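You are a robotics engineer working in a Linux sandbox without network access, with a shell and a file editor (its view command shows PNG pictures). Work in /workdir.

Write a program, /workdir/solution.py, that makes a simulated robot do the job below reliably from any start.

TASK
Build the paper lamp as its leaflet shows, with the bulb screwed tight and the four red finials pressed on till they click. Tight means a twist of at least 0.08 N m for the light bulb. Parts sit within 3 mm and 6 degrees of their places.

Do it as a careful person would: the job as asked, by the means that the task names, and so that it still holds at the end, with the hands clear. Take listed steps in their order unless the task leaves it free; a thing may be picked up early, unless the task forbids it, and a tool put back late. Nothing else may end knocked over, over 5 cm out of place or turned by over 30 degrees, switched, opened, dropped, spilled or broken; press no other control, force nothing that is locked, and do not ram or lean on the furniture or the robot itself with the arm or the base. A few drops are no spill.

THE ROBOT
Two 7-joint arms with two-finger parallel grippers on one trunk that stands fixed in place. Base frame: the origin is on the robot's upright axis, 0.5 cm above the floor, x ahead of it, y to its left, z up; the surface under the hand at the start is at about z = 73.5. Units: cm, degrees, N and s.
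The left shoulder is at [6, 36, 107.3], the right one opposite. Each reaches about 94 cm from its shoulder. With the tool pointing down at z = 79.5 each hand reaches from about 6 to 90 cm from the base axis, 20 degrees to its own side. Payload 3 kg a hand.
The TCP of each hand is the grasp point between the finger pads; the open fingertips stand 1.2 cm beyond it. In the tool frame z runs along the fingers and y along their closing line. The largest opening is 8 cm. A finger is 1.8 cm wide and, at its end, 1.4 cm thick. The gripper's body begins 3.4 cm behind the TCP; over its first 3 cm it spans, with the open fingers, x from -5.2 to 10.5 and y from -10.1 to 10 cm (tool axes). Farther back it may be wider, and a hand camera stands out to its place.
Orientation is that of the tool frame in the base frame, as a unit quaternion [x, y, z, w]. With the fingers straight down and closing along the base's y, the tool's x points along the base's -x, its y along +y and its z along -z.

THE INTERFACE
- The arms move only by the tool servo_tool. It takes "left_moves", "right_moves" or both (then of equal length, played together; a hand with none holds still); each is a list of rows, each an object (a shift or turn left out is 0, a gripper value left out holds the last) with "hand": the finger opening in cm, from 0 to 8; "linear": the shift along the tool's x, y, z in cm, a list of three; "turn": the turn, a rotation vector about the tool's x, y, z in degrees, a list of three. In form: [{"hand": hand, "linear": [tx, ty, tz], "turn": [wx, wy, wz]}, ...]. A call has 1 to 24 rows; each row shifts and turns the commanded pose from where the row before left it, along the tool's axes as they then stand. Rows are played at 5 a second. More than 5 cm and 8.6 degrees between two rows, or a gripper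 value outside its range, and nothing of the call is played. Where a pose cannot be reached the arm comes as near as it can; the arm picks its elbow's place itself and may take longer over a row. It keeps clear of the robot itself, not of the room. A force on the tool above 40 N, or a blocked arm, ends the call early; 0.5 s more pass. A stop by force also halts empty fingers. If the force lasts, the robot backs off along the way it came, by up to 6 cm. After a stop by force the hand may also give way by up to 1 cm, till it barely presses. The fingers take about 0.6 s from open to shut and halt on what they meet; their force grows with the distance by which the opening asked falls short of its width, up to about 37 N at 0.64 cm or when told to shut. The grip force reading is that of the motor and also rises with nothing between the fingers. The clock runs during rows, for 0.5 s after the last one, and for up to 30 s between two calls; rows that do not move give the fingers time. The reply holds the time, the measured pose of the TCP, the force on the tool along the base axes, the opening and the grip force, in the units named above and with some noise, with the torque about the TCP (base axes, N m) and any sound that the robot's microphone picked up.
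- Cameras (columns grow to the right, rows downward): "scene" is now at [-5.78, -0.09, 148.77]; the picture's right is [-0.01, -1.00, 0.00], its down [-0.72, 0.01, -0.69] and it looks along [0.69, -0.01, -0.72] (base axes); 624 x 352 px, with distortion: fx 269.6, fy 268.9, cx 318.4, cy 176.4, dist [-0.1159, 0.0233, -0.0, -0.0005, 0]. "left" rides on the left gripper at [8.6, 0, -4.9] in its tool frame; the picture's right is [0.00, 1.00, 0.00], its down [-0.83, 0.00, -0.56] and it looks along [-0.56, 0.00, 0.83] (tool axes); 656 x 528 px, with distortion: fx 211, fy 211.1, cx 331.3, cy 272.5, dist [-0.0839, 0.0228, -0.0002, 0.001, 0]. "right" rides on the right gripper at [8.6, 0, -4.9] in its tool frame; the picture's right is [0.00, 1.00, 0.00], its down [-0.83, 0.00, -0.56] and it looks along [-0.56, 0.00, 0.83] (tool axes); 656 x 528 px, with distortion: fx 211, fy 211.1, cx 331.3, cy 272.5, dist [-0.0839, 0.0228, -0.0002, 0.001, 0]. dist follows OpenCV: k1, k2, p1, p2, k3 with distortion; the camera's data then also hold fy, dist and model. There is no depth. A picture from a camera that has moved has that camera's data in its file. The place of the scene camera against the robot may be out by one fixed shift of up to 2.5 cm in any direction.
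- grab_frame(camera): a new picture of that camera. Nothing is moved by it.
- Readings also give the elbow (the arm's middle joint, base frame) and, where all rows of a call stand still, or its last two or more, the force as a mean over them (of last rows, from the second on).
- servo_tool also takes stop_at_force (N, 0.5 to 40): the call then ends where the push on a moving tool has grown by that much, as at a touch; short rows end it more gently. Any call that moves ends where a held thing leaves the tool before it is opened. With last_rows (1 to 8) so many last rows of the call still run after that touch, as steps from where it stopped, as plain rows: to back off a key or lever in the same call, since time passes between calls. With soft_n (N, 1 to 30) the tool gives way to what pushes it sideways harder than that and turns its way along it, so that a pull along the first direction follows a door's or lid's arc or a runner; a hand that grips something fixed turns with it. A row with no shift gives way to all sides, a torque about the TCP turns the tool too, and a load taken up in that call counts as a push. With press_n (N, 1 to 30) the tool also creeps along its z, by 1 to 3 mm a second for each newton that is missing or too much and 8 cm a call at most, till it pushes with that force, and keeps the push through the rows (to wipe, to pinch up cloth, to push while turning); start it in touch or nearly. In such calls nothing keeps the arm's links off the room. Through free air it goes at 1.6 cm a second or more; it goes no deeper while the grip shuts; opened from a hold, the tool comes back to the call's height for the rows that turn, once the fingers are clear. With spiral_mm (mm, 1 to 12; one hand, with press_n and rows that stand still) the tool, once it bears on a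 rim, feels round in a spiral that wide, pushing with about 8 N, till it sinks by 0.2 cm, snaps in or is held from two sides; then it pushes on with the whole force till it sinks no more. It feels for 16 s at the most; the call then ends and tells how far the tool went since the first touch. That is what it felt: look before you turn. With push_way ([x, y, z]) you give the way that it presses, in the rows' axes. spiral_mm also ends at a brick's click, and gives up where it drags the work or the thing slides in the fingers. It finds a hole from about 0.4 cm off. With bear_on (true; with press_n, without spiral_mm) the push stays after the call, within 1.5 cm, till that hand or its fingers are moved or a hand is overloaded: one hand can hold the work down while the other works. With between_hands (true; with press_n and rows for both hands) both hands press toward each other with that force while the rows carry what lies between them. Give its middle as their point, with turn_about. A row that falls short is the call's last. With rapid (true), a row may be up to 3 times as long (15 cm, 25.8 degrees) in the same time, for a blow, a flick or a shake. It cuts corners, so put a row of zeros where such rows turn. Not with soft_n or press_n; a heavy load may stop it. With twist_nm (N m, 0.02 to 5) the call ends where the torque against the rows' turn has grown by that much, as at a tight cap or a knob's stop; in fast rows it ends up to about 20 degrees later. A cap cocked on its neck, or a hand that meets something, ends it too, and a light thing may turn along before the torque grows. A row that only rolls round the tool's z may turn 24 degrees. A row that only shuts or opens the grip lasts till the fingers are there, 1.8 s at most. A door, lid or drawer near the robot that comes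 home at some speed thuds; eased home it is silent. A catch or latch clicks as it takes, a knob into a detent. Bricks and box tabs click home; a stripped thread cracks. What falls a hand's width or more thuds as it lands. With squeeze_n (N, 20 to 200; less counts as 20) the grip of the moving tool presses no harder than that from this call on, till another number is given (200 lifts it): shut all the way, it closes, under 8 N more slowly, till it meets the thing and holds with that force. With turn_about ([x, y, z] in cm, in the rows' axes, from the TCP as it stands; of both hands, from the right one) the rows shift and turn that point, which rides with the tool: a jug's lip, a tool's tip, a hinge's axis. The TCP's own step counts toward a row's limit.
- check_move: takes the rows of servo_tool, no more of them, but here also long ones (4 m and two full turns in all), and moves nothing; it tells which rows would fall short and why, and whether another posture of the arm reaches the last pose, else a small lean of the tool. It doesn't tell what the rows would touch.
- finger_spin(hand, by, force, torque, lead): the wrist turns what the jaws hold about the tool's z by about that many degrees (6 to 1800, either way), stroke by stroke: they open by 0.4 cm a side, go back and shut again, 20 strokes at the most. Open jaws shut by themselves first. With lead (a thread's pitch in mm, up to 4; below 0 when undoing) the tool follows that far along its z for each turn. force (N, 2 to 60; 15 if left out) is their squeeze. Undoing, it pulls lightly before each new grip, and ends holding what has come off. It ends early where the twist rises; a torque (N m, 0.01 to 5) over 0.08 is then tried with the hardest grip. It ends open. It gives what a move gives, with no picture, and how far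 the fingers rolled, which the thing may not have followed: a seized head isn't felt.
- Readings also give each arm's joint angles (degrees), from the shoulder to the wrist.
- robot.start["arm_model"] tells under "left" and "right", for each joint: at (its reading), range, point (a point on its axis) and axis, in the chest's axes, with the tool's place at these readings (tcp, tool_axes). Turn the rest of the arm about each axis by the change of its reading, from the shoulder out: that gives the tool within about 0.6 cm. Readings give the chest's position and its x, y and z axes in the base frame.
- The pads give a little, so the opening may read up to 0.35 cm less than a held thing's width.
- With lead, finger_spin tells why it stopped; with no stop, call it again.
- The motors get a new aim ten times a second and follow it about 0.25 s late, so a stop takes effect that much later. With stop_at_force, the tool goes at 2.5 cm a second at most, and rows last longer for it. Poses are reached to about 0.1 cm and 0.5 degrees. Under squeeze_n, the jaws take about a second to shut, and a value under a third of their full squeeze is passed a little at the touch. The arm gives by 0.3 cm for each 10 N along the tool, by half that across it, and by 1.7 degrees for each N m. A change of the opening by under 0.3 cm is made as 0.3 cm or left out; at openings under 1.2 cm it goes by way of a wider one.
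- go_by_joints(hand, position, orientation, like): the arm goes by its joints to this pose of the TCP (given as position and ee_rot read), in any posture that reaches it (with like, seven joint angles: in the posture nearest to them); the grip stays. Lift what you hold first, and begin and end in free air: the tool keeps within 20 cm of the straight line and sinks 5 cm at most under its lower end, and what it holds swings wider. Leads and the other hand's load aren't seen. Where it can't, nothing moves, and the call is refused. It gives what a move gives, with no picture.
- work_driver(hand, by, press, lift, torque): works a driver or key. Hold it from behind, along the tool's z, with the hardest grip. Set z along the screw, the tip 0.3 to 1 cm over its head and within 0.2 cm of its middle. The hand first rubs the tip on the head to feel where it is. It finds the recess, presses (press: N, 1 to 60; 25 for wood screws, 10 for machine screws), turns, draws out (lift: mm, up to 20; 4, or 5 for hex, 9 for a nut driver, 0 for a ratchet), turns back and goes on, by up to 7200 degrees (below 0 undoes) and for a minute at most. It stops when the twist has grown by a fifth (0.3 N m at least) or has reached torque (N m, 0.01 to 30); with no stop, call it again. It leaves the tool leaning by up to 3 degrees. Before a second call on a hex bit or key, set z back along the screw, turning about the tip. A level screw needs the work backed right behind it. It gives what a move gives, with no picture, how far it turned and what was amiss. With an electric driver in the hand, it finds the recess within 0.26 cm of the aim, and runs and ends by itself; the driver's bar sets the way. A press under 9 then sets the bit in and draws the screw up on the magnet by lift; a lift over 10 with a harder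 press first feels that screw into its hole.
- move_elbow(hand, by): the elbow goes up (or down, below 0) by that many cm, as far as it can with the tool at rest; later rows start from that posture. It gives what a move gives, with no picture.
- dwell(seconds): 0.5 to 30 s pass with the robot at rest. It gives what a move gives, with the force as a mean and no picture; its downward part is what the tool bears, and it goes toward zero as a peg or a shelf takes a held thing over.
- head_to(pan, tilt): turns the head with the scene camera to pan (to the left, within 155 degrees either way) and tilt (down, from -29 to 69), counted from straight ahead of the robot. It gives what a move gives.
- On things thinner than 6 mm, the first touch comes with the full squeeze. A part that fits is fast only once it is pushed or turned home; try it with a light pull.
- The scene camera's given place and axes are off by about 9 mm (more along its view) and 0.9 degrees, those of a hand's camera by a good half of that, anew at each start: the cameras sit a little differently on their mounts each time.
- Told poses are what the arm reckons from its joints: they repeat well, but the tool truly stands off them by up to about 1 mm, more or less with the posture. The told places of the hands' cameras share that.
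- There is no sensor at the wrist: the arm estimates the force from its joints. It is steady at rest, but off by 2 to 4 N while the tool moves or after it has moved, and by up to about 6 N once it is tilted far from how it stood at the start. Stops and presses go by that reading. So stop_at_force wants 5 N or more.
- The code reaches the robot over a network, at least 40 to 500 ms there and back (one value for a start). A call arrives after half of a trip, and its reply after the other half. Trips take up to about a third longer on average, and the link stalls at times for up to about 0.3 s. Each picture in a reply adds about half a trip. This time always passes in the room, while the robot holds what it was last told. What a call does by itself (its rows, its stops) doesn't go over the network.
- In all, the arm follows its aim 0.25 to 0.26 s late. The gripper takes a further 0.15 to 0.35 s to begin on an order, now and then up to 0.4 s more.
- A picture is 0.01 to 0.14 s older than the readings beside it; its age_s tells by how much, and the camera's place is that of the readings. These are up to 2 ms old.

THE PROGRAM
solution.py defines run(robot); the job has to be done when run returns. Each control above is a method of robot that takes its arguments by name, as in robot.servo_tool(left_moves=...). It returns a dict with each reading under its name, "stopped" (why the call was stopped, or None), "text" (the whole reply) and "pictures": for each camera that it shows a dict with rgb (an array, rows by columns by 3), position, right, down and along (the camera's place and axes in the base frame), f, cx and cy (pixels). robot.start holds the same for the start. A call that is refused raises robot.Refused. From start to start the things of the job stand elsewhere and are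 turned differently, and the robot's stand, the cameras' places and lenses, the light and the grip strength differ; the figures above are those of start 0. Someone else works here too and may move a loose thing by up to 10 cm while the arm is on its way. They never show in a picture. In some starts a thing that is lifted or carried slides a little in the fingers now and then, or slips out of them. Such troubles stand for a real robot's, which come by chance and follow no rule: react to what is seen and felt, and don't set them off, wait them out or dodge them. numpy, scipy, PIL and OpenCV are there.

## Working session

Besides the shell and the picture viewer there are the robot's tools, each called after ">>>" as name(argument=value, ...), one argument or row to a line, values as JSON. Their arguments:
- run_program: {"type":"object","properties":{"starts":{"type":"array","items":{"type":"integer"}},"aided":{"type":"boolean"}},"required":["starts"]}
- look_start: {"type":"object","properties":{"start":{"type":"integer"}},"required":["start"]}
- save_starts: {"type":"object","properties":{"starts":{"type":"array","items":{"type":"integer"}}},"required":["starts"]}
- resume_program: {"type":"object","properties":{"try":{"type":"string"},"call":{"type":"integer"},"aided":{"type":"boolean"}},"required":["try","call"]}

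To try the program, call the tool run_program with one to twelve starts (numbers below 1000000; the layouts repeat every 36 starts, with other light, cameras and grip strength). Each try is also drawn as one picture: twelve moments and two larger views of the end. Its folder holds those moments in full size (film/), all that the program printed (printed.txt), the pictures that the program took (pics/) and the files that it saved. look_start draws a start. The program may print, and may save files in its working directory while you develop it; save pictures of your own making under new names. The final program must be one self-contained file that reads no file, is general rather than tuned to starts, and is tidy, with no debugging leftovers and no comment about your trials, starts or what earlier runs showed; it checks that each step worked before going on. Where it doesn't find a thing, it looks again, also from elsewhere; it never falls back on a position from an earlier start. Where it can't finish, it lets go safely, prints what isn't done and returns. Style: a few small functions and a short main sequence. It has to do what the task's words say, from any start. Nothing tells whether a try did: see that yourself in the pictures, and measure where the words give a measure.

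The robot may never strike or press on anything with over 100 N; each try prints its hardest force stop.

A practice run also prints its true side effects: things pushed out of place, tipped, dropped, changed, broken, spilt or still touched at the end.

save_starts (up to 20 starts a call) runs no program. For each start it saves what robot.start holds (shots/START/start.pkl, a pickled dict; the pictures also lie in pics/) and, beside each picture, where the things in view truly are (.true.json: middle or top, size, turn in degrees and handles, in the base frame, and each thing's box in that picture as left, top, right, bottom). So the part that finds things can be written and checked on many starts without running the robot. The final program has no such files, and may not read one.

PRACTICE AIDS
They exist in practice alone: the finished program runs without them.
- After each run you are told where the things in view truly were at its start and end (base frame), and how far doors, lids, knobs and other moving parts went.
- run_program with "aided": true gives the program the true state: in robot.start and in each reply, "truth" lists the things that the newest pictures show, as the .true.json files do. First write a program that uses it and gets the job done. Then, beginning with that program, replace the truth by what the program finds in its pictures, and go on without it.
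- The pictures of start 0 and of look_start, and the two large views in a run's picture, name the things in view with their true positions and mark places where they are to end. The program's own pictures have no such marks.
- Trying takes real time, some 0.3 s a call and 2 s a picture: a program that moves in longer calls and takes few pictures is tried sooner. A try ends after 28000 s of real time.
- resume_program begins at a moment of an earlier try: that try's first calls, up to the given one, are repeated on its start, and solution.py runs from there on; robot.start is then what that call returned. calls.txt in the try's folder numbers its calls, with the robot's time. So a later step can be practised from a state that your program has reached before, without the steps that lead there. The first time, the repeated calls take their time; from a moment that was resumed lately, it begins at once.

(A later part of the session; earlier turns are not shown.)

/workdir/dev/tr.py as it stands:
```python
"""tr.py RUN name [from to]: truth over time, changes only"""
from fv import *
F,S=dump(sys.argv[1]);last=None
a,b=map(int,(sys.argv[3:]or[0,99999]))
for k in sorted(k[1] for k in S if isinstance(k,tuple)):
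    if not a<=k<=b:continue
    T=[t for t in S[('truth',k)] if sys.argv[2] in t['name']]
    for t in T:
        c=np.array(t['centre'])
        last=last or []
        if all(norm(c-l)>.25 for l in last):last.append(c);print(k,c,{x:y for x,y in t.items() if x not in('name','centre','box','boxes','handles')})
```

```bash
cd /workdir; cat dev/lg.sh; grep -n -i -E "step|slide|Trouble|search|insert" runs/035_start110/log.txt | cut -c1-200 | head -60
```

```text
# lg.sh RUN FROM [TO] [grep]
awk -v a=$2 -v b=${3:-99999} '{n=$1;gsub(/[][]/,"",n)} n+0>=a && n+0<=b' /workdir/runs/$1*/log.txt | sed 's/servo //; s/  */ /g; s/\[ /[/g; s/ \]/]/g; s/, / /g; s/-0\. /0 /g; s/\b0\. /0 /g; s/\b0\.\([0-9]\)/.\1/g' | grep -E "${4:-.}" | cut -c1-170
383:[835] TROUBLE the panel is not in the right hand ['follow', 'move', 'play', 'call', 'check_load']
572:[1002] TROUBLE the panel does not go in ['run', 'install', 'advance', 'transfer', 'transfer']
711:[1140] TROUBLE the panel is not in the right hand ['follow', 'move', 'play', 'call', 'check_load']
759:[1166] TROUBLE no hand can bring a panel to its seat ['<module>', 'run', 'run', 'install', 'advance']
811:[1195] TROUBLE no hand can bring a panel to its seat ['<module>', 'run', 'run', 'install', 'advance']
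865:[1227] TROUBLE no hand can bring a panel to its seat ['<module>', 'run', 'run', 'install', 'advance']
914:[1260] TROUBLE no hand can bring a panel to its seat ['<module>', 'run', 'run', 'install', 'advance']
963:[1287] TROUBLE no hand can bring a panel to its seat ['<module>', 'run', 'run', 'install', 'advance']
1013:[1315] TROUBLE no hand can bring a panel to its seat ['<module>', 'run', 'run', 'install', 'advance']
```

View /workdir/runs/035_start110/film.png

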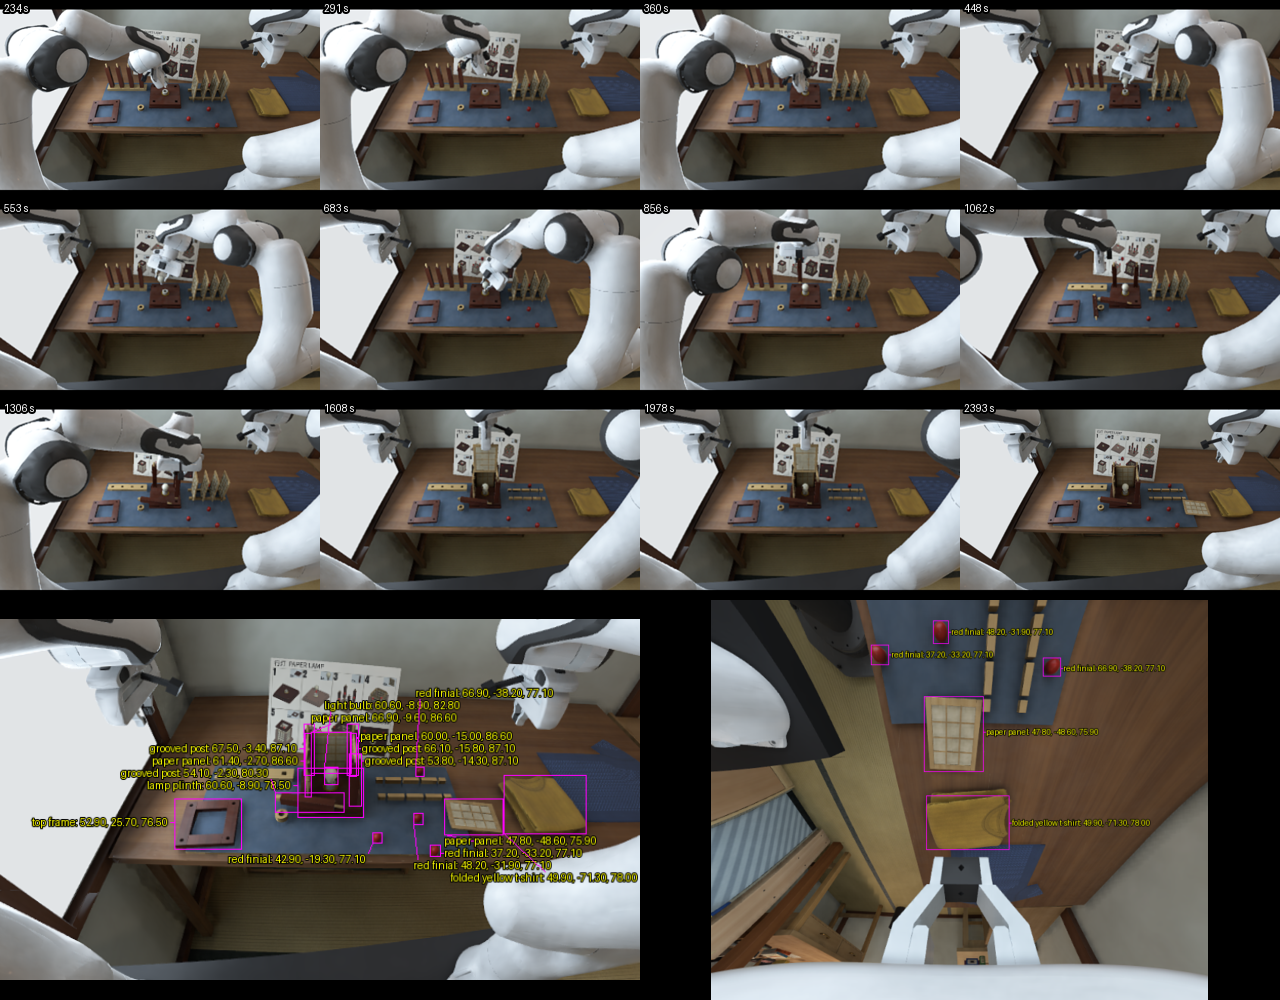

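```bash
cd /workdir; sh dev/lg.sh 035 580 700 | head -170
```

```text
[583] l t1042 7 [57.48 1.99 93.9] F [-.5 1.0 .8] w 3.26 j3 2.5 
[585] l t1045 8 [56.42 3.76 99.8] F [.3 -1.6 -.5] w 3.26 j3 -2.5 
[586] l t1047 8 [57.4 2.02 98.69] F [-.6 1.6 1.1] w 3.26 j3 -5.8 
[588] l t1050 7 [56.19 2.79 98.48] F [1.7 -.4 1.9] w 3.26 j3 -9.1 
[589] l t1052 6 [57.4 2.0 93.81] F [-.2 1.7 1.0] w 3.26 j3 -15.0 
[590] go_by l t1053 0 [57.39 1.97 93.9] F [.5 -.3 2.5] w 3.26 j3 .0 
[592] l t1056 8 [57.94 3.07 98.06] F [-.2 .6 -.3] w 3.26 j3 5.4 
[593] l t1058 8 [57.62 3.48 101.39] F [1.5 .7 .8] w 3.26 j3 11.3 
[594] go_by l t1060 0 [57.63 3.47 101.4] F [-.6 1.0 .5] w 3.26 j3 1.8 
[595] l t1062 8 [56.05 2.83 102.41] F [1.2 -.4 -.3] w 3.26 j3 7.8 
[596] l t1064 8 [54.5 2.21 103.35] F [1.0 1.3 1.0] w 3.26 j3 13.1 
[597] l t1066 7 [57.37 1.97 98.75] F [.5 1.8 1.3] w 3.26 j3 12.2 
[598] go_by l t1068 0 [57.36 1.98 98.72] F [-.3 .9 .4] w 3.26 j3 4.7 
[599] fit#0 post 4 .07 [.03 -.02 0 -2.17 0 0.]
[599] fit#1 post 4 .44 [.26 .04 -.03 -3.76 0 0.]
[599] fit#2 post 4 .07 [-.01 -.05 -.01 -.82 0 0.]
[599] fit#3 post 4 .13 [.06 .22 -.02 2.96 0 0.]
[599] fit#4 post 4 .16 [0 .11 0 1.12 0 0.]
[599] fit#5 post 4 .08 [.02 -.12 .04 .65 0 0.]
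[599] fit#6 post 4 .07 [.22 -.09 -.01 .87 0 0.]
[599] fit#7 post 4 .08 [.04 .1 -.08 1.74 0 0.]
[599] fit#8 post 4 .09 [-.21 .08 .05 .34 0 0.]
[599] fit#9 post 4 .13 [.11 -.19 0 .06 0 0.]
[599] fit#10 post 4 .07 [.06 -.03 .01 -.5 0 0.]
[599] fit#11 post 4 .09 [.05 .19 -.01 -.88 0 0.]
[599] fit#12 post 4 .13 [-.18 .02 .04 -.4 0 0.]
[599] fit#13 post 4 .09 [.33 .08 .02 -.34 0 0.]
[599] fit#14 post 4 .06 [-.16 .1 -.01 .31 0 0.]
[599] fit#15 post 4 .12 [.12 -.19 .01 .1 0 0.]
[599] fit#16 post 4 .13 [-.14 .33 .03 -.04 0 0.]
[599] fit#17 post 4 .07 [-.08 .05 .01 .11 0 0.]
[599] fit#18 post 4 .08 [.04 .08 .01 -.01 0 0.]
[599] fit#19 post 4 .12 [0 -.19 .02 .14 0 0.]
[599] fit#20 post 4 .11 [-.16 .24 .04 -.12 0 0.]
[599] fit#21 post 4 .14 [-.14 .1 0 1.33 0 0.]
[599] fit#22 post 4 .14 [.13 .06 0 -.48 0 0.]
[599] fit#23 post 4 .18 [-.03 .36 .06 -.43 0 0.]
[599] fit#24 post 4 .17 [.35 .03 .08 .06 0 0.]
[599] fit#25 post 4 .45 [.02 .02 -.05 .04 .55 .82]
[599] fit#26 post 4 .64 [.01 .11 -.21 .02 .11 12.21]
[599] fit#27 post 4 .50 [-.03 .11 -.23 .18 .03 12.22]
[599] fit#28 post 4 .32 [.01 .01 .04 -.65 -.62 1.45]
[599] fit#29 post 4 .30 [.11 .49 .13 -1.24 7.77 -5.42]
[599] fit#30 post 4 .66 [.01 .14 -.21 -.1 .57 -15.9]
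[599] fit#31 post 4 .33 [-.02 .25 -.41 .99 -3.55 -6.38]
[599] fit#32 post 4 .20 [-.44 .49 -.05 -2.72 9.72 7.05]
[599] fit#33 post 4 .24 [-.4 .36 -.16 -1.9 4.03 5.]
[599] fit#34 post 4 .18 [.33 .34 -.2 4.3 1.75 -2.5]
[599] fit#35 post 4 .23 [.3 .35 -.17 5.3 -4.96 -3.59]
[599] fit#36 post 4 .20 [.23 .2 .23 -.81 .04 -3.13]
[599] fit#37 post 4 .23 [-.12 .22 .22 -.14 -1.7 -2.96]
[599] fit#38 post 4 .22 [-.4 .2 .09 -3.57 -3.6 -1.82]
[599] fit#39 post 4 .21 [-.21 .05 -.2 -1.49 1.13 -2.18]
[599] fit#40 post 4 .27 [-.1 -.04 .15 -6.91 -.23 4.26]
[599] fit#41 post 4 .18 [-.4 .1 -.43 -6.32 1.33 -.04]
[599] fit#42 post 4 .24 [.08 .22 -.26 -6.53 -.21 -1.23]
[599] fit#43 post 4 .25 [-.07 .17 -.04 -7.22 -1.49 6.01]
[599] fit#44 post 4 .23 [-.25 .15 -.46 1.47 -5.82 -14.26]
[599] fit#45 post 4 .18 [.26 .5 .06 -1.11 2.68 -9.86]
[599] fit#46 post 4 .20 [.38 -.02 -.3 1.18 8.77 -.01]
[599] fit#47 post 4 .22 [-.18 -.39 .23 -3.53 2.84 3.57]
[599] fit#48 post 4 .20 [.32 .09 -.31 -3.52 3.59 8.22]
[599] fit#49 post 4 .26 [.12 .19 -.61 -4.89 1.45 -1.46]
[599] fit#50 post 4 .18 [0 -.12 -.14 1.07 4.06 6.08]
[599] fit#51 post 4 .19 [-.11 .13 .15 -1.02 2.19 -.23]
[599] fit#52 post 4 .22 [.58 .06 -.03 8.54 -5.97 -6.96]
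[599] fit#53 post 4 .20 [-.18 -.01 -.24 5.05 -4.02 .81]
[599] fit#54 post 4 .21 [-.54 0 .56 5.61 -.43 7.39]
[599] fit#55 post 4 .27 [.04 0 -.5 5.41 -2.9 -3.75]
[599] ===== post@599l1/0* [4.63 18.66 1.18] -> [-15.13 20.98 1.2] grasp [.8 0 15.1 180. -90. 0.]
[600] l t1083 1 [57.37 1.99 98.71] F [-.2 1.0 .3] w 3.26 j3 4.7 
[601] l t1086 11 [48.42 8.1 88.27] F [1.0 .4 2.0] w 3.26 j3 .9 
[602] fit#56 post 1 .66 [-.06 -.03 -.04 -.03 0 -0.]
[603] l t1088 3 [48.32 8.14 80.59] F [1.2 2.4 -1.5] w 3.26 j3 1.2 
[604] fit#57 post 1 .70 [-.05 -.03 -.03 -.27 0 0.]
[605] l t1091 10 7 [48.32 8.17 77.8] F [.6 1.7 1.1] w 3.26 j3 1.2 
[606] l t1092 1 [48.32 8.17 77.79] F [.7 1.6 1.1] w 2.35 j3 1.2 
[607] l t1094 4 [48.33 8.15 88.22] F [.8 2.0 -1.4] w 2.35 j3 3.6 
[608] fit#58 post held 1 .70 [0 .03 0 -.13 -.85 -.06]
[609] l t1098 13 [45.75 14.68 93.13] F [-.6 -.5 1.2] w 2.35 j3 3.7 
[610] l t1101 12 [52.43 14.58 87.45] F [-.5 .3 -.5] w 2.35 j3 -3.7 
[611] l t1104 8 [59.12 12.24 78.71] F [.4 1.3 1.5] w 2.35 j3 -7.9 
[612] go_by l t1105 0 [59.08 12.19 78.68] F [.5 .9 -.4] w 2.35 j3 -.3 
[613] l t1106 4 [59.57 15.15 82.49] F [1.4 .7 -1.0] w 2.35 j3 -.6 
[615] l t1109 8 [58.72 9.23 93.91] F [.0 3.2 -.5] w 2.35 j3 1.4 
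[617] l t1112 8 [59.15 12.18 82.46] F [1.3 1.1 1.3] w 2.35 j3 .7 
[618] fit#59 post held 4 .68 [.03 -.04 0 .16 -.07 -.4]
[618] fit#60 board 4 .52 [-.13 .17 -.01 -.1 0 0.]
[618] fit#61 board 4 .54 [-.01 0 -.01 -.03 0 0.]
[619] l t1114 3 [59.08 12.4 80.0] F [-.9 1.9 1.7] w 2.35 j3 1.0 
[620] l t1117 12 5 [59.12 12.41 78.94] F [.6 -.1 1.5] w 2.35 j3 1.0 gap2.13
[621] l t1119 3 8 [59.12 12.4 78.17] F [1.2 .5 2.7] w 2.35 j3 1.0 gap1.07
[622] l t1121 8 6 [59.06 12.38 77.81] F [-.5 1.8 2.4] w 2.35 j3 1.0 row 8 (left): F as was asked gap0.30
[623] fit#62 post held 1 .84 [.04 .02 -.04 -.02 .44 -.05]
[624] l t1123 1 [59.07 12.38 77.82] F [-.7 1.5 2.7] w 3.25 j3 1.1 
[625] l t1124 3 [59.1 12.35 80.65] F [.2 1.2 .8] w 3.25 j3 1.1 
[626] fit#63 post 1 .78 [.05 -.01 -.05 .03 0 0.]
[627] l t1127 7 [56.26 12.81 86.63] F [-.9 .2 -.9] w 3.25 j3 9.6 
[628] go_by l t1128 0 [56.28 12.76 86.63] F [.7 .0 -.5] w 3.25 j3 .9 
[629] l t1130 7 [52.88 13.15 93.84] F [1.6 .5 -.8] w 3.25 j3 8.0 
[631] l t1133 8 [52.87 13.13 93.81] F [.6 1.2 2.3] w 3.25 j3 5.7 
[632] l t1135 7 [52.88 13.13 93.83] F [1.0 .0 1.4] w 3.25 j3 3.3 
[634] l t1138 7 [52.89 13.14 93.84] F [.5 .6 1.4] w 3.25 j3 1.3 
[635] l t1139 6 [52.89 13.14 93.84] F [.2 1.0 .2] w 3.25 j3 -.7 
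[637] l t1142 8 [52.87 13.1 93.85] F [.8 .6 .5] w 3.25 j3 2.5 
[638] l t1145 8 [52.86 13.12 93.86] F [.1 1.2 1.0] w 3.25 j3 6.1 
[639] l t1147 8 [52.88 13.14 93.87] F [-.1 .7 1.0] w 3.25 j3 9.7 
[640] l t1149 7 [52.86 13.14 93.88] F [.1 .0 2.1] w 3.25 j3 12.9 
[641] l t1151 7 [52.87 13.12 93.89] F [1.4 1.4 .5] w 3.25 j3 16.1 
[642] fit#64 post 4 .67 [.05 -.01 .02 .09 0 0.]
[642] fit#65 post 4 .67 [.08 .2 -.01 .08 0 0.]
[642] fit#66 post 4 .01 [.01 0 0 -.05 0 0.]
[642] fit#67 post 4 .18 [.03 -.1 -.01 -2.68 0 0.]
[642] fit#68 post 4 .20 [.12 -.09 -.02 -2.45 0 0.]
[642] fit#69 post 4 .18 [-.3 -.27 -.06 1.36 0 0.]
[642] fit#70 post 4 .11 [-.23 -.08 0 .39 0 0.]
[642] fit#71 post 4 .12 [-.11 .23 .02 1.33 0 0.]
[642] fit#72 post 4 .16 [.31 -.28 -.02 .14 0 0.]
[642] fit#73 post 4 .14 [.42 .16 .04 -.26 0 0.]
[642] fit#74 post 4 .11 [.16 -.39 .04 .04 0 0.]
[642] fit#75 post 4 .12 [-.3 .24 .07 -.73 0 0.]
[642] fit#76 post 4 .14 [-.12 .41 .04 .1 0 0.]
[642] fit#77 post 4 .22 [.4 .2 .03 -.04 0 0.]
[642] fit#78 post 4 .13 [-.07 -.01 -.01 0 0 0.]
[642] fit#79 post 4 .11 [-.02 .06 -.01 .08 0 0.]
[642] fit#80 post 4 .20 [-.19 .41 .03 -.09 0 0.]
[642] fit#81 post 4 .17 [.39 .01 .04 .14 0 0.]
[642] fit#82 post 4 .12 [.36 .04 .01 .04 0 0.]
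[642] fit#83 post 4 .13 [.03 .02 0 -.19 0 0.]
[642] fit#84 post 4 .23 [.03 .39 .04 .27 0 0.]
[642] fit#85 post 4 .14 [-.13 .01 -.01 .88 0 0.]
[642] fit#86 post 4 .12 [.01 .15 -.01 .66 0 0.]
[642] fit#87 post 4 .31 [.28 .38 .04 .29 0 0.]
[642] fit#88 post 4 .26 [.36 -.01 .05 .17 0 0.]
[642] fit#89 post 4 .68 [-.01 0 0 .01 -.23 .36]
[642] fit#90 post 4 .66 [-.07 .07 -.13 .01 -1.07 -.2]
[642] fit#91 post 4 .52 [-.04 .08 -.14 .03 -.71 -.14]
[642] fit#92 post 4 .37 [-.06 .21 .06 -.69 -.12 -5.93]
[642] fit#93 post 4 .26 [-.01 -.32 .31 -.42 -2.45 -7.02]
[642] fit#94 post 4 .37 [-.1 .23 -.03 -.15 -1.34 -.02]
[642] fit#95 post 4 .37 [-.01 -.25 -.25 -.37 -.04 14.69]
[642] fit#96 post 4 .47 [.03 -.11 -.21 -.53 -1.24 4.3]
[642] fit#97 post 4 .68 [.08 -.12 -.17 -.44 -.68 5.01]
[642] fit#98 post 4 .27 [.19 .3 -.12 -.87 6.73 -4.41]
[642] fit#99 post 4 .37 [.22 -.24 -.35 -.67 .7 .85]
[642] fit#100 post 4 .35 [-.09 .33 -.72 -.98 2.69 -5.9]
[642] fit#101 post 4 .67 [.1 -.14 -.16 -.61 -.08 33.35]
[642] fit#102 post 4 .32 [.22 .01 -.57 .94 -.03 3.83]
[642] fit#103 post 4 .34 [.23 .04 -.51 .87 1.32 2.75]
[642] fit#104 post 4 .22 [.15 -.69 .25 1.13 -5.01 -9.04]
[642] fit#105 post 4 .27 [.14 .1 -.47 -.7 2.36 6.64]
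[642] fit#106 post 4 .20 [.11 -.3 -.11 -1.67 8.88 2.93]
[642] fit#107 post 4 .24 [-.01 .25 .29 1.06 -.01 .1]
[642] ===== post@642l40/50* [-15.23 20.99 1.17] -> [11.5 33. .1] grasp [.6 0 15.6 180. -50. 0.]
[643] l t1166 1 [52.87 13.12 93.9] F [1.4 1.4 .5] w 3.25 j3 16.1 
[644] l t1170 16 [55.52 12.82 89.62] F [.8 -.3 1.6] w 3.25 j3 6.4 
[645] l t1174 17 [58.59 12.44 84.81] F [1.0 .9 2.4] w 3.25 j3 -2.2 
[646] l t1177 9 [61.26 12.15 80.51] F [1.7 .1 1.5] w 3.25 j3 -9.7 
[647] go_by l t1178 0 [61.27 12.13 80.53] F [.5 1.7 .6] w 3.25 j3 .3 
[648] fit#108 post 1 .75 [-.06 -.01 0 -.01 0 0.]
[649] l t1179 2 [61.27 12.16 79.73] F [.6 -1.0 .4] w 3.25 j3 .3 
[650] fit#109 post 1 .73 [.01 -.04 -.02 .04 0 0.]
[651] l t1182 9 7 [59.55 12.43 77.59] F [.9 -.9 1.2] w 3.25 j3 .4 
[652] l t1183 1 [59.55 12.44 77.58] F [1.1 -1.0 1.2] w 2.4 j3 .4 
[653] l t1184 2 [59.51 12.43 79.56] F [1.7 -.6 -1.3] w 2.4 j3 .5 
[654] fit#110 post held 1 .66 [-.11 .03 .04 -.25 .64 .13]
[655] l t1187 8 [63.67 14.82 86.06] F [.9 -.2 .6] w 2.4 j3 10.3 
[656] go_by l t1189 0 [63.6 14.79 86.07] F [.8 -1.1 -.7] w 2.4 j3 1.5 
[657] l t1191 7 [67.93 19.23 91.79] F [-.4 -1.6 .6] w 2.4 j3 10.2 
[658] go_by l t1192 0 [67.92 19.23 91.78] F [2.1 -.4 .5] w 2.4 j3 2.4 
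```

```bash
cd /workdir; cat src/d_see.py
```

```text
# ---------------------------------------------------------------- seeing

class View:
    def __init__(self, arm, picture):
        self.arm, self.tool, self.picture = arm, arm.T, picture
        self.own_boxes = HAND.boxes + [box + [[-0.3], [0.3]] for box in fingers(arm.width).boxes]
        self.rgb = cv2.GaussianBlur(np.float32(picture["rgb"]), (0, 0), 0.7)
        slope = (cv2.Sobel(self.rgb, -1, 1, 0) + 1j * cv2.Sobel(self.rgb, -1, 0, 1)) / 8
        doubled = (slope ** 2).sum(2)
        doubled /= np.sqrt(abs(doubled) + 1e-6)
        self.edges = np.dstack([doubled.real, doubled.imag]) / (2 + 1.5 * np.percentile(abs(doubled), 25))

    @property
    def T(self):
        return self.tool @ self.arm.mount

    def pixels(self, points):
        x, y, z = np.moveaxis(apply(inv(self.T), points), -1, 0)
        x, y = (x / z.clip(0.1)).clip(-3, 3), (y / z.clip(0.1)).clip(-3, 3)
        k1, k2, p1, p2, _ = self.picture["dist"]
        r = x * x + y * y
        bend = 1 + k1 * r + k2 * r * r + 2 * p1 * y + 2 * p2 * x
        return np.stack([self.picture["f"] * (x * bend + p2 * r) + self.picture["cx"],
                         self.picture["fy"] * (y * bend + p1 * r) + self.picture["cy"]], -1)

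    def sees(self, points, things):
        """Which points are in the picture and hidden by none of the things, nor by the hand."""
        pixels = self.pixels(points)
        seen = ((pixels > 4) & (pixels < np.array(self.rgb.shape[1::-1]) - 5)).all(1)
        for T, boxes in [(self.tool, self.own_boxes)] + [(t.T, t.shape.boxes) for t in things]:
            eye = apply(inv(T), self.T[None, :3, 3]).T
            rays = apply(inv(T), points[seen]).T.copy() - eye + 1e-9
            clear, reach, skin = True, 1 / rays, 0.4 / norm(rays, axis=0)
            for low, high in boxes:
                a, b = (low[:, None] + 0.03 - eye) * reach, (high[:, None] - 0.03 - eye) * reach
                enter, leave = np.minimum(a, b).max(0), np.maximum(a, b).min(0)
                clear = clear & ((enter > leave) | (leave < 0) | (np.minimum(leave, enter + skin) > 1))
            seen[seen] = clear
        return seen

    def contours(self, group, things):
        """Points of the group at which the picture should show an edge, its normals, and weights.

        Edges that run close beside others blur into them and count for little.
        """
        found = []
        for thing in group:
            skin = thing.shape.skin
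            sight = unit(skin[:, :3] - apply(inv(thing.T), self.T[None, :3, 3]))
            rim = abs(dot(sight, skin[:, 3:])) < 0.05
            lines = np.r_[thing.shape.edges,
                          np.c_[skin[rim, :3], np.cross(sight[rim], skin[rim, 3:]), np.ones(rim.sum())]]
            found.append(np.c_[apply(thing.T, lines[:, :3]), lines[:, 3:6] @ thing.T[:3, :3].T, lines[:, 6]])
        lines = np.concatenate(found)
        points, ways, weights = np.split(lines[self.sees(lines[:, :3], things)], [3, 6], 1)
        pixels = self.pixels(points)
        normals = unit(self.pixels(points + 0.01 * ways) - pixels)[:, ::-1] * [1, -1]
        pairs = i, j = KDTree(pixels).query_pairs(4.5, output_type="ndarray").T
        beside = norm(np.cross(points[i] - points[j], ways[i]), axis=1) > 0.3
        weights[pairs[:, beside & (abs(dot(normals[i], normals[j])) > 0.85)]] *= 0.1
        some = np.unique(pixels // 3 @ [1, 1000], return_index=True)[1]
        return points[some], normals[some], weights[some]

    def profiles(self, points, normals):
        """How strong an edge runs across each normal, at each of the OFFSETS from its point."""
        places = np.float32(self.pixels(points)[:, None] + OFFSETS[:, None] * normals[:, None])
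        edges = cv2.remap(self.edges, places, None, cv2.INTER_CUBIC) if len(points) else places
        return dot(edges, np.c_[normals ** 2 @ [1, -1], 2 * normals.prod(1)][:, None]).clip(0)

    def colours(self, points):
        return cv2.remap(self.rgb, np.float32(self.pixels(points)), None, cv2.INTER_LINEAR)


def coloured(name, rgb):
    """Which of these colours such a thing may have."""
    red, green, blue = np.moveaxis(np.log(rgb + 3), -1, 0)
    return COLOURS[name](red - green, blue - green) if name in COLOURS else blue - red < 0.08


COLOURS = dict(board=lambda red, blue: blue - red > 0.1,
               bulb=lambda red, blue: (abs(red) < 0.13) & (blue > -0.22) & (blue - red < 0.13),
               finial=lambda red, blue: red > 0.62,
               leaflet=lambda red, blue: red < 0.62)
OFFSETS = np.arange(-24, 24.1, 0.5)    # pixels


def peaks(profiles):
    """The edges in the profiles: how sure each is (0 to 1), and its exact offset."""
    before, after = np.roll(profiles, 1, 1), np.roll(profiles, -1, 1)
    sure = profiles ** 4 / (profiles ** 4 + 1) * ((profiles >= before) & (profiles > after))
    sure[:, [0, -1]] = 0
    before, after = np.roll(profiles, 2, 1), np.roll(profiles, -2, 1)
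    return sure, OFFSETS + (0.5 * (after - before) / (2 * profiles - before - after).clip(1e-3)).clip(-1, 1)


def coarse_change(slopes, sure):
    """Tries random changes, ever closer round the best, for the one that meets the most edges."""
    some = RANDOM.permutation(len(slopes))[:600]
    slopes, sure, best = slopes[some], sure[some], np.zeros((1, slopes.shape[1]))
    for scale in (1.2, 0.5, 0.25, 0.12, 0.06):
        tries = np.r_[best, RANDOM.choice(best, 1500) + RANDOM.normal(0, scale, (1500, slopes.shape[1]))]
        width = 1.5 + 0.4 * scale * np.median(norm(slopes, axis=1))
        near = np.max([np.roll(sure, k, 1) * np.exp(-(k / width) ** 2) for k in range(-12, 13)], 0)
        index = (2 * (tries @ slopes.T - OFFSETS[0]) + 0.5).clip(0, len(OFFSETS) - 1).astype(int)
        score = near[np.arange(len(near)), index].mean(1) - 0.004 * dot(tries, tries)
        best = tries[np.argsort(-score)[:12]]
    return best[0]


def fine_change(slopes, sure, offsets, expected, so_far):
    """Least squares on the edges nearest to those expected, and how many points lie on an edge."""
    rows = np.arange(len(slopes))
    for window in (2, 2, 1.5, 1.2, 1, 1):
        weights = sure / (1 + ((offsets - expected[:, None]) / window) ** 2) ** 2
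        nearest = weights.argmax(1)
        weighted = slopes.T * weights[rows, nearest]
        change = np.linalg.solve(weighted @ slopes + np.eye(len(so_far)),
                                 weighted @ offsets[rows, nearest] - so_far)
        expected = slopes @ change
    return change, weights[rows, nearest].sum()


def fit(world, thing, views, spread, mount_spread=(0,) * 6, focus=None, hidden=0):
    """Moves a thing, with what rides on it, onto the edges in the views; tells how well they agree.

    The spread says how far x, y, z, yaw, pitch and roll may be off. With a mount spread, the place
    of the views' camera on its hand is corrected as well. Edges near a focus count the most.
    The less there is to be seen of the thing, the nearer the result comes to `hidden`.
    """
    group = [thing] + [t for t in world.things if t.base is thing]
    spreads, so_far, arm = np.r_[spread, mount_spread], np.zeros(12), views[0].arm
    about = lambda frame, change: frame @ pose(*change) @ inv(frame)
    pivot = thing.pivot()
    hiding = [t for t in world.things if t is not thing] + [thing] * bool(len(thing.shape.edges))
    for turn in range(3):
        seen = []
        for view in views:
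            points, normals, weights = view.contours(group, hiding)
            nudges = np.array([about(view.T, -d[6:]) @ about(pivot, d[:6]) for d in np.diag(spreads) / 100])
            slopes = 100 * dot(view.pixels(apply(nudges, points)) - view.pixels(points), normals).T
            if focus is not None:
                weights = weights * 5 / (1 + norm(points - focus, axis=1, keepdims=True) ** 2 / 25) ** 2
            if len(points) > 5:
                sure, offsets = peaks(view.profiles(points, normals))
                seen.append((slopes, sure * weights, offsets, weights))
        if not seen:
            return hidden
        together = [np.concatenate(column) for column in zip(*seen)]
        expected = [0 * slopes[:, 0] if turn else slopes @ coarse_change(slopes, sure / weights.mean())
                    for slopes, sure, _, weights in (seen if any(mount_spread) else [together])]
        change, hits = fine_change(*together[:3], np.concatenate(expected), so_far)
        so_far += change
        thing.put(about(pivot, change[:6] * spread) @ thing.T, thing.base)
        arm.mount = arm.mount @ pose(*change[6:] * mount_spread)
    return (hits + 8 * hidden) / (together[3].sum() + 8)


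def match(world, thing, views, spread):
    """Fits a thing, and tells from 0 to 1 how well both its edges and its colour agree."""
    agreement = fit(world, thing, views, spread)
    core, others = apply(thing.T, thing.shape.core), [t for t in world.things if t is not thing]
    right = np.concatenate([coloured(thing.name, view.colours(core[None]))[0, view.sees(core, others)]
                            for view in views])
    return agreement * (right.sum() + 0.5) / (len(right) + 0.5)


def best_match(world, thing, guesses, views, spread):
    """Fits from each guess and keeps the best result that is not in another thing's place."""
    results = [(0, thing.T)]
    for T in guesses:
        thing.put(T, thing.base)
        results.append((match(world, thing, views, spread) * vacant(world, thing, thing), thing.T))
    score, T = max(results, key=lambda result: result[0])
    thing.put(T, thing.base)
    return score


def sightings(world, thing, views, yaws):
    """Poses on the work surface at which the views show the thing's colour and outline, best first."""
    cell, lying = 0.4, thing.kind.lying if thing.kind else pose()
    boxes = [apply(lying, list(product(*box.T))) for box in thing.shape.boxes]
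    grid = np.dstack(np.mgrid[-40:40:cell, -64:64:cell])
    points = apply(world.board.T, np.dstack([grid, np.full(grid.shape[:2], np.mean(boxes, (0, 1))[2])]))
    region = np.ones(grid.shape[:2], bool)
    if thing is not world.board:
        region = (abs(grid - [4, 0]) < [23, 52]).all(2)
        region &= Relief(world, thing).depth(points[:, :, None], 0.2) < 0
    votes, counts = np.zeros((2, *region.shape), np.float32)
    others = [t for t in world.things if t not in (thing, world.board) and t.base is not thing]
    for view in views:
        seen = region.copy()
        seen[region] = view.sees(points[region], others)
        votes += seen * (2.0 * coloured(thing.name, view.colours(points)) - 1)
        counts += seen
    if thing.name not in COLOURS:    # wood is as brown as the table round the board
        votes *= (abs(grid) < [17, 38]).all(2)
    scores = np.array([cv2.filter2D(votes / (counts + 0.5), -1, footprint(boxes, yaw, cell),
                                    borderType=cv2.BORDER_CONSTANT) for yaw in yaws])
    best, turn, found = scores.max(0), scores.argmax(0), []
    while best.max() > 0.4 * scores.max() > 0 and len(found) < 6:
        at = np.unravel_index(best.argmax(), best.shape)
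        z = 0 if thing is world.board or (abs(grid[at]) < (17.3, 38.3)).all() else TABLE
        found.append(world.board.T @ pose(*grid[at], z, yaws[turn[at]]) @ lying)
        best[norm(grid - grid[at], axis=2) < np.abs(boxes).max()] = 0
    return found


def novelties(world, part, view):
    """Maps of what the other things do not explain: the part's colour, and edges of eight directions."""
    others = [thing for thing in world.things if thing is not part]
    known, patterned = np.zeros((2, *view.rgb.shape[:2]), np.uint8)
    known[tuple(np.int32(view.pixels(view.contours(others, others)[0])).T[::-1])] = 1
    for thing in others:
        if thing.name in ("panel", "leaflet", part.name):
            cv2.fillConvexPoly(patterned, cv2.convexHull(np.int32(view.pixels(apply(thing.T, thing.shape.cloud(4))))), 1)
    edges = (norm(view.edges, axis=2) > 1.5) & (cv2.dilate(known, np.ones((7, 7))) + patterned == 0)
    distances = [cv2.distanceTransform(np.uint8(~edges | (unit(view.edges) @ way < 0.85)), cv2.DIST_L2, 3)
                 for way in circle(1, count=8)]
    return cv2.blur(np.where(patterned, 0.3, coloured(part.name, view.rgb)), (9, 9)), np.dstack(distances)


def likeness(view, maps, T, marks, core, blur):
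    """How well a shape's marks (point, direction) and its core, at poses T, meet a view's novelties."""
    at = lambda pixels: tuple(np.int32(pixels[..., 1 - i]).clip(0, view.rgb.shape[i] - 1) for i in (0, 1))
    pixels = view.pixels(apply(T, marks[:, :3]))
    ways = (view.pixels(apply(T, marks[:, :3] + 0.1 * marks[:, 3:6])) - pixels) @ [1j, -1]
    distances = maps[1][*at(pixels), np.int32(np.angle(ways ** 2) * 4 / np.pi + 8.5) % 8]
    return maps[0][at(view.pixels(apply(T, core)))].mean(-1), (1 / (1 + (distances / blur) ** 2)).mean(-1)


def tumbles(world, part, views):
    """Poses of a fallen part, resting on whatever is there: random tries, ever closer round the best."""
    shape, middle, relief = part.shape, part.kind.middle * UP, Relief(world, part)
    marks = RANDOM.choice(shape.edges if len(shape.edges) else shape.skin, 30)[:, :6] - [*middle, 0, 0, 0]
    maps, best = [novelties(world, part, view) for view in views], np.tile(pose(*part.middle), (200, 1, 1))
    for size in (10, 6, 3, 2, 1.5, 1, 0.6, 0.3):
        T = np.tile(best[np.arange(200) % 130], (120, 1, 1, 1))
        turns = Rotation.from_rotvec(RANDOM.normal(0, size / 6, (119 * 200, 3))).as_matrix()
        T[1:, :, :3, :3] @= turns.reshape(119, 200, 3, 3)
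        T[1:, :, :2, 3] += RANDOM.normal(0, size, (119, 200, 2))
        T = raised(T, relief.depth(apply(T, marks[:, :3]), 0))
        colour, outline = np.mean([likeness(view, found, T, marks, shape.core - middle, 2 + 4 * min(size, 3))
                                   for view, found in zip(views, maps)], 0)
        score = colour * outline ** bool(len(shape.edges))
        best = T[score.argmax(0), range(200)][np.argsort(-score.max(0))]
    ends = apply(best, [[0, 0, 2], [0, 0, -2]]).reshape(200, 6)
    return [T for i, T in enumerate(best) if (norm(ends[:i] - ends[i], axis=1) > 1.5).all()][:10]


def footprint(boxes, yaw, cell):
    """A filter for the top view of the boxes: it adds up to 1 within them, and to -0.5 round them."""
    corners = apply(pose(yaw=yaw), boxes)[..., 1::-1] / cell
    half = int(abs(corners).max()) + 6
    inside = np.zeros((2 * half + 1,) * 2, np.float32)
    for box in corners:
        cv2.fillConvexPoly(inside, cv2.convexHull(np.int32(box + half + 0.5)), 1)
    around = cv2.dilate(inside, np.ones((9, 9))) - cv2.dilate(inside, np.ones((3, 3)))
    return inside / inside.sum() - 0.5 * around / around.sum()
```

```bash
cd /workdir; sh dev/lg.sh 035 658 1170 "=====|TROUBLE|heard|thud|leant"; python3 dev/tr.py 035 post 690 1170 | cut -c1-200 | head -40
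```

```text
[708] ===== post@708l0/0 [11.57 33. .16] -> [-2.1 -6.24 1.9] grasp [0 0 15.7 0 0 0.]
[739] ===== pane@739r10/10 [5.99 -16.55 -.02] -> [10.29 0 3.28] grasp [0 0 14.1 0 -10. 0.]
[769] ===== pane@769r2/0 [5.98 -22.17 -0.] -> [4.04 6.14 3.2] grasp [0 0 14.1 0 0 0.]
[798] ===== pane@798r2/0 [5.98 -27.77 -.03] -> [4.06 -6.24 3.24] grasp [0 0 14.1 0 0 0.]
[825] ===== pane@825r2/0 [5.98 -33.34 -.01] -> [-2.11 -.04 3.24] grasp [0 0 14.1 0 0 0.]
[835] TROUBLE the panel is not in the right hand ['follow' 'move' 'play' 'call' 'check_load']
[850] ===== pane@850r3/0 [5.92 -33.34 -.07] -> [-2.11 -.04 3.24] grasp [0 0 14.1 180. 0 0.]
[1002] TROUBLE the panel does not go in ['run' 'install' 'advance' 'transfer' 'transfer']
[1002] ===== pane@1002r0/0 [6.04 -22.08 -.01] -> [-2.2 .02 3.28] grasp [0 0 14.1 180. 0 0.]
[1140] TROUBLE the panel is not in the right hand ['follow' 'move' 'play' 'call' 'check_load']
[1166] TROUBLE no hand can bring a panel to its seat ['<module>' 'run' 'run' 'install' 'advance']
692 [54.1 -2.4 80.3] {'size': [2.4, 2.4, 18.9], 'yaw': -165.0, 'tilt': 90, 'foot_top_z': [79.1, 81.5]}
692 [ 66.1 -15.8  87.1] {'size': [2.4, 2.4, 18.9], 'yaw': 83.0, 'tilt': 0, 'foot_top_z': [77.6, 96.5]}
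692 [71.9 23.1 85.4] {'size': [2.4, 2.4, 18.9], 'yaw': -7.0, 'tilt': 0, 'foot_top_z': [75.9, 94.8]}
692 [67.5 -3.5 87.1] {'size': [2.4, 2.4, 18.9], 'yaw': 173.0, 'tilt': 0, 'foot_top_z': [77.6, 96.5]}
722 [71.9 23.1 87.5] {'size': [2.4, 2.4, 18.9], 'yaw': -6.0, 'tilt': 0, 'foot_top_z': [78.1, 97.0]}
727 [ 54.  -11.3  91.5] {'size': [2.4, 2.4, 18.9], 'yaw': -7.0, 'tilt': 0, 'foot_top_z': [82.1, 101.0]}
729 [ 53.4 -17.3  91.5] {'size': [2.4, 2.4, 18.9], 'yaw': -7.0, 'tilt': 0, 'foot_top_z': [82.1, 101.0]}
731 [ 53.7 -14.2  91.5] {'size': [2.4, 2.4, 18.9], 'yaw': -7.0, 'tilt': 0, 'foot_top_z': [82.1, 101.0]}
736 [ 53.7 -14.3  87.1] {'size': [2.4, 2.4, 18.9], 'yaw': -6.0, 'tilt': 0, 'foot_top_z': [77.6, 96.5]}
```

```bash
cd /workdir; cat dev/tr.py; python3 dev/tr.py 035 post 580 692 | cut -c1-140 | grep -E "\[ ?5[3-6]\.[0-9]? +-[0-4]" | head -20; echo; python3 dev/tr.py 031_start110 post 540 600 | cut -c1-140 | tail -12
```

```text
"""tr.py RUN name [from to]: truth over time, changes only"""
from fv import *
F,S=dump(sys.argv[1]);last=None
a,b=map(int,(sys.argv[3:]or[0,99999]))
for k in sorted(k[1] for k in S if isinstance(k,tuple)):
    if not a<=k<=b:continue
    T=[t for t in S[('truth',k)] if sys.argv[2] in t['name']]
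    for t in T:
        c=np.array(t['centre'])
        last=last or []
        if all(norm(c-l)>.25 for l in last):last.append(c);print(k,c,{x:y for x,y in t.items() if x not in('name','centre','box','boxes','handles')})
584 [54.1 -2.4 80.3] {'size': [2.4, 2.4, 18.9], 'yaw': -172.0, 'tilt': 90, 'foot_top_z': [79.1, 81.5]}

541 [71.9 23.  85.4] {'size': [2.4, 2.4, 18.9], 'yaw': -97.0, 'tilt': 0, 'foot_top_z': [75.9, 94.8]}
541 [ 65.6 -18.7  91.4] {'size': [2.4, 2.4, 18.9], 'yaw': 84.0, 'tilt': 0, 'foot_top_z': [81.9, 100.8]}
541 [56.9  2.  77. ] {'size': [2.4, 2.4, 18.9], 'yaw': -95.0, 'tilt': 90, 'foot_top_z': [75.8, 78.2]}
541 [67.5 -3.4 87.1] {'size': [2.4, 2.4, 18.9], 'yaw': 174.0, 'tilt': 0, 'foot_top_z': [77.6, 96.5]}
543 [ 65.9 -15.7  91.4] {'size': [2.4, 2.4, 18.9], 'yaw': 84.0, 'tilt': 0, 'foot_top_z': [81.9, 100.8]}
548 [ 66.  -15.7  87.1] {'size': [2.4, 2.4, 18.9], 'yaw': 83.0, 'tilt': 0, 'foot_top_z': [77.6, 96.5]}
563 [71.9 23.  87.6] {'size': [2.4, 2.4, 18.9], 'yaw': -96.0, 'tilt': 0, 'foot_top_z': [78.1, 97.0]}
568 [58.2 -2.3 91.5] {'size': [2.4, 2.4, 18.9], 'yaw': -96.0, 'tilt': 0, 'foot_top_z': [82.0, 100.9]}
570 [52.3 -1.7 91.4] {'size': [2.4, 2.4, 18.9], 'yaw': -96.0, 'tilt': 0, 'foot_top_z': [81.9, 100.9]}
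572 [55.2 -1.9 91.4] {'size': [2.4, 2.4, 18.9], 'yaw': -96.0, 'tilt': 0, 'foot_top_z': [82.0, 100.9]}
577 [55.2 -2.  87.1] {'size': [2.4, 2.4, 18.9], 'yaw': -96.0, 'tilt': 0, 'foot_top_z': [77.6, 96.5]}
```

```bash
cd /workdir; sh dev/lg.sh 031_start110 572 600 | head -30; head -5 runs/035_start110/log.txt | cut -c1-200; sed -n 575,590p runs/031_start110/calls.txt | cut -c1-150; head -8 runs/035_start110/calls.txt | cut -c1-200;  sed -n 578,586p runs/035_start110/calls.txt | cut -c1-150; ls runs/035_start110/film; python3 dev/tr.py 031_start110 post 578 900 | cut -c1-140
```

```text
[572] fit#621 post held 4 .72 [-.03 0 .02 -.03 .17 .03]
[572] fit#622 plinth 4 .59 [.01 -.05 .03 -.18 0 0.]
[572] fit#623 plinth 4 .71 [-.02 .01 .02 .05 0 0.]
[573] l t1027 3 [55.18 -2.01 95.41] F [-.2 1.3 .7] w 2.4 j3 4.6 
[574] l t1031 13 5 [55.16 -2.02 94.37] F [.3 .5 2.7] w 2.4 j3 4.6 gap2.01
[575] l t1032 3 8 [55.17 -2.02 93.71] F [.9 1.5 1.9] w 2.4 j3 4.6 gap0.97
[576] l t1034 8 6 [55.19 -2.05 93.34] F [-1.3 .4 6.1] w 2.4 j3 4.7 gap0.31
[577] fit#624 post held 1 .74 [-.01 0 0 -.01 -.08 .16]
[578] l t1037 1 [55.18 -2.02 93.35] F [.0 -.3 -.1] w 3.3 j3 4.8 
[579] l t1038 3 [55.17 -2.04 98.59] F [-.6 .6 -.9] w 3.3 j3 5.3 
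[580] fit#625 post 1 .75 [.06 -.01 -.02 .5 0 0.]
[580] TROUBLE no hand can bring a post to its seat ['<module>' 'run' 'run' 'install' 'advance']
[581] l t1043 6 [57.45 2.08 93.79] F [-.3 .6 .3] w 3.3 j3 4.2 
[583] l t1046 8 [56.78 2.4 99.39] F [1.1 2.2 1.3] w 3.3 j3 .2 
[584] l t1048 7 [57.41 2.01 98.57] F [.1 .6 .7] w 3.3 j3 -4.1 
[586] l t1051 7 [57.75 .47 99.32] F [-.4 .5 1.4] w 3.3 j3 -6.9 
[587] l t1053 6 [57.46 1.99 93.84] F [.0 .4 3.1] w 3.3 j3 -13.8 
[588] go_by l t1054 0 [57.41 1.97 93.84] F [-1.7 1.0 .3] w 3.3 j3 .2 
[590] l t1057 9 [45.48 11.37 99.32] F [1.5 -.9 1.2] w 3.3 j3 1.2 
[591] l t1061 15 [44.53 5.16 102.82] F [-.5 .1 -.2] w 3.3 j3 2.1 
[592] l t1064 15 [43.6 -.84 106.32] F [.2 2.3 1.9] w 3.3 j3 3.7 
[593] l t1067 8 [51.09 .7 102.22] F [-.1 .5 1.8] w 3.3 j3 1.9 
[594] l t1069 7 [57.48 2.0 98.75] F [-.8 1.4 1.4] w 3.3 j3 .6 
[595] fit#626 post 4 .66 [.07 -.02 -.02 .05 0 0.]
[595] fit#627 post 4 .61 [.2 -.22 -.03 1.7 0 0.]
[595] fit#628 post 4 .11 [-.08 -.03 -.02 -.64 0 0.]
[595] fit#629 post 4 .15 [0 .09 0 1.33 0 0.]
[595] fit#630 post 4 .14 [.07 .23 -.02 2.99 0 0.]
[595] fit#631 post 4 .08 [.03 -.08 -.05 -.4 0 0.]
[595] fit#632 post 4 .08 [-.07 0 -.06 .21 0 0.]
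[583] servo l t1042 7  [57.48, 1.99, 93.9] F [-0.5, 1.0, 0.8] w 3.26 j3 2.5   
[585] servo l t1045 8  [56.42, 3.76, 99.8] F [0.3, -1.6, -0.5] w 3.26 j3 -2.5   
[586] servo l t1047 8  [57.4, 2.02, 98.69] F [-0.6, 1.6, 1.1] w 3.26 j3 -5.8   
[588] servo l t1050 7  [56.19, 2.79, 98.48] F [1.7, -0.4, 1.9] w 3.26 j3 -9.1   
[589] servo l t1052 6  [57.4, 2.0, 93.81] F [-0.2, 1.7, 1.0] w 3.26 j3 -15.0   
575 1031.9 s servo_tool
576 1034.2 s servo_tool
577 1034.5 s grab_frame
578 1036.6 s servo_tool
579 1038.0 s servo_tool
580 1038.2 s grab_frame
581 1043.3 s servo_tool
582 1043.5 s grab_frame
583 1046.0 s servo_tool
584 1048.2 s servo_tool
585 1048.4 s grab_frame
586 1050.8 s servo_tool
587 1052.7 s servo_tool
588 1054.0 s go_by_joints
589 1054.3 s grab_frame
590 1057.1 s servo_tool
1 1.2 s servo_tool
2 1.4 s grab_frame
3 3.5 s servo_tool
4 3.7 s grab_frame
5 8.8 s servo_tool
6 11.7 s servo_tool
7 13.8 s servo_tool
8 14.1 s grab_frame
578 1037.5 s servo_tool
579 1038.9 s servo_tool
580 1039.1 s grab_frame
581 1039.3 s grab_frame
582 1039.7 s grab_frame
583 1042.2 s servo_tool
584 1042.4 s grab_frame
585 1045.0 s servo_tool
586 1047.3 s servo_tool
00_234s.png
01_291s.png
02_360s.png
03_448s.png
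04_553s.png
05_683s.png
06_856s.png
07_1062s.png
08_1306s.png
09_1608s.png
10_1978s.png
11_2393s.png
580 [55.2 -2.  87.1] {'size': [2.4, 2.4, 18.9], 'yaw': -96.0, 'tilt': 0, 'foot_top_z': [77.6, 96.5]}
580 [ 66.1 -15.8  87.1] {'size': [2.4, 2.4, 18.9], 'yaw': 83.0, 'tilt': 0, 'foot_top_z': [77.6, 96.5]}
580 [56.9  2.  77. ] {'size': [2.4, 2.4, 18.9], 'yaw': -95.0, 'tilt': 90, 'foot_top_z': [75.8, 78.2]}
580 [67.5 -3.4 87.1] {'size': [2.4, 2.4, 18.9], 'yaw': 174.0, 'tilt': 0, 'foot_top_z': [77.6, 96.5]}
```

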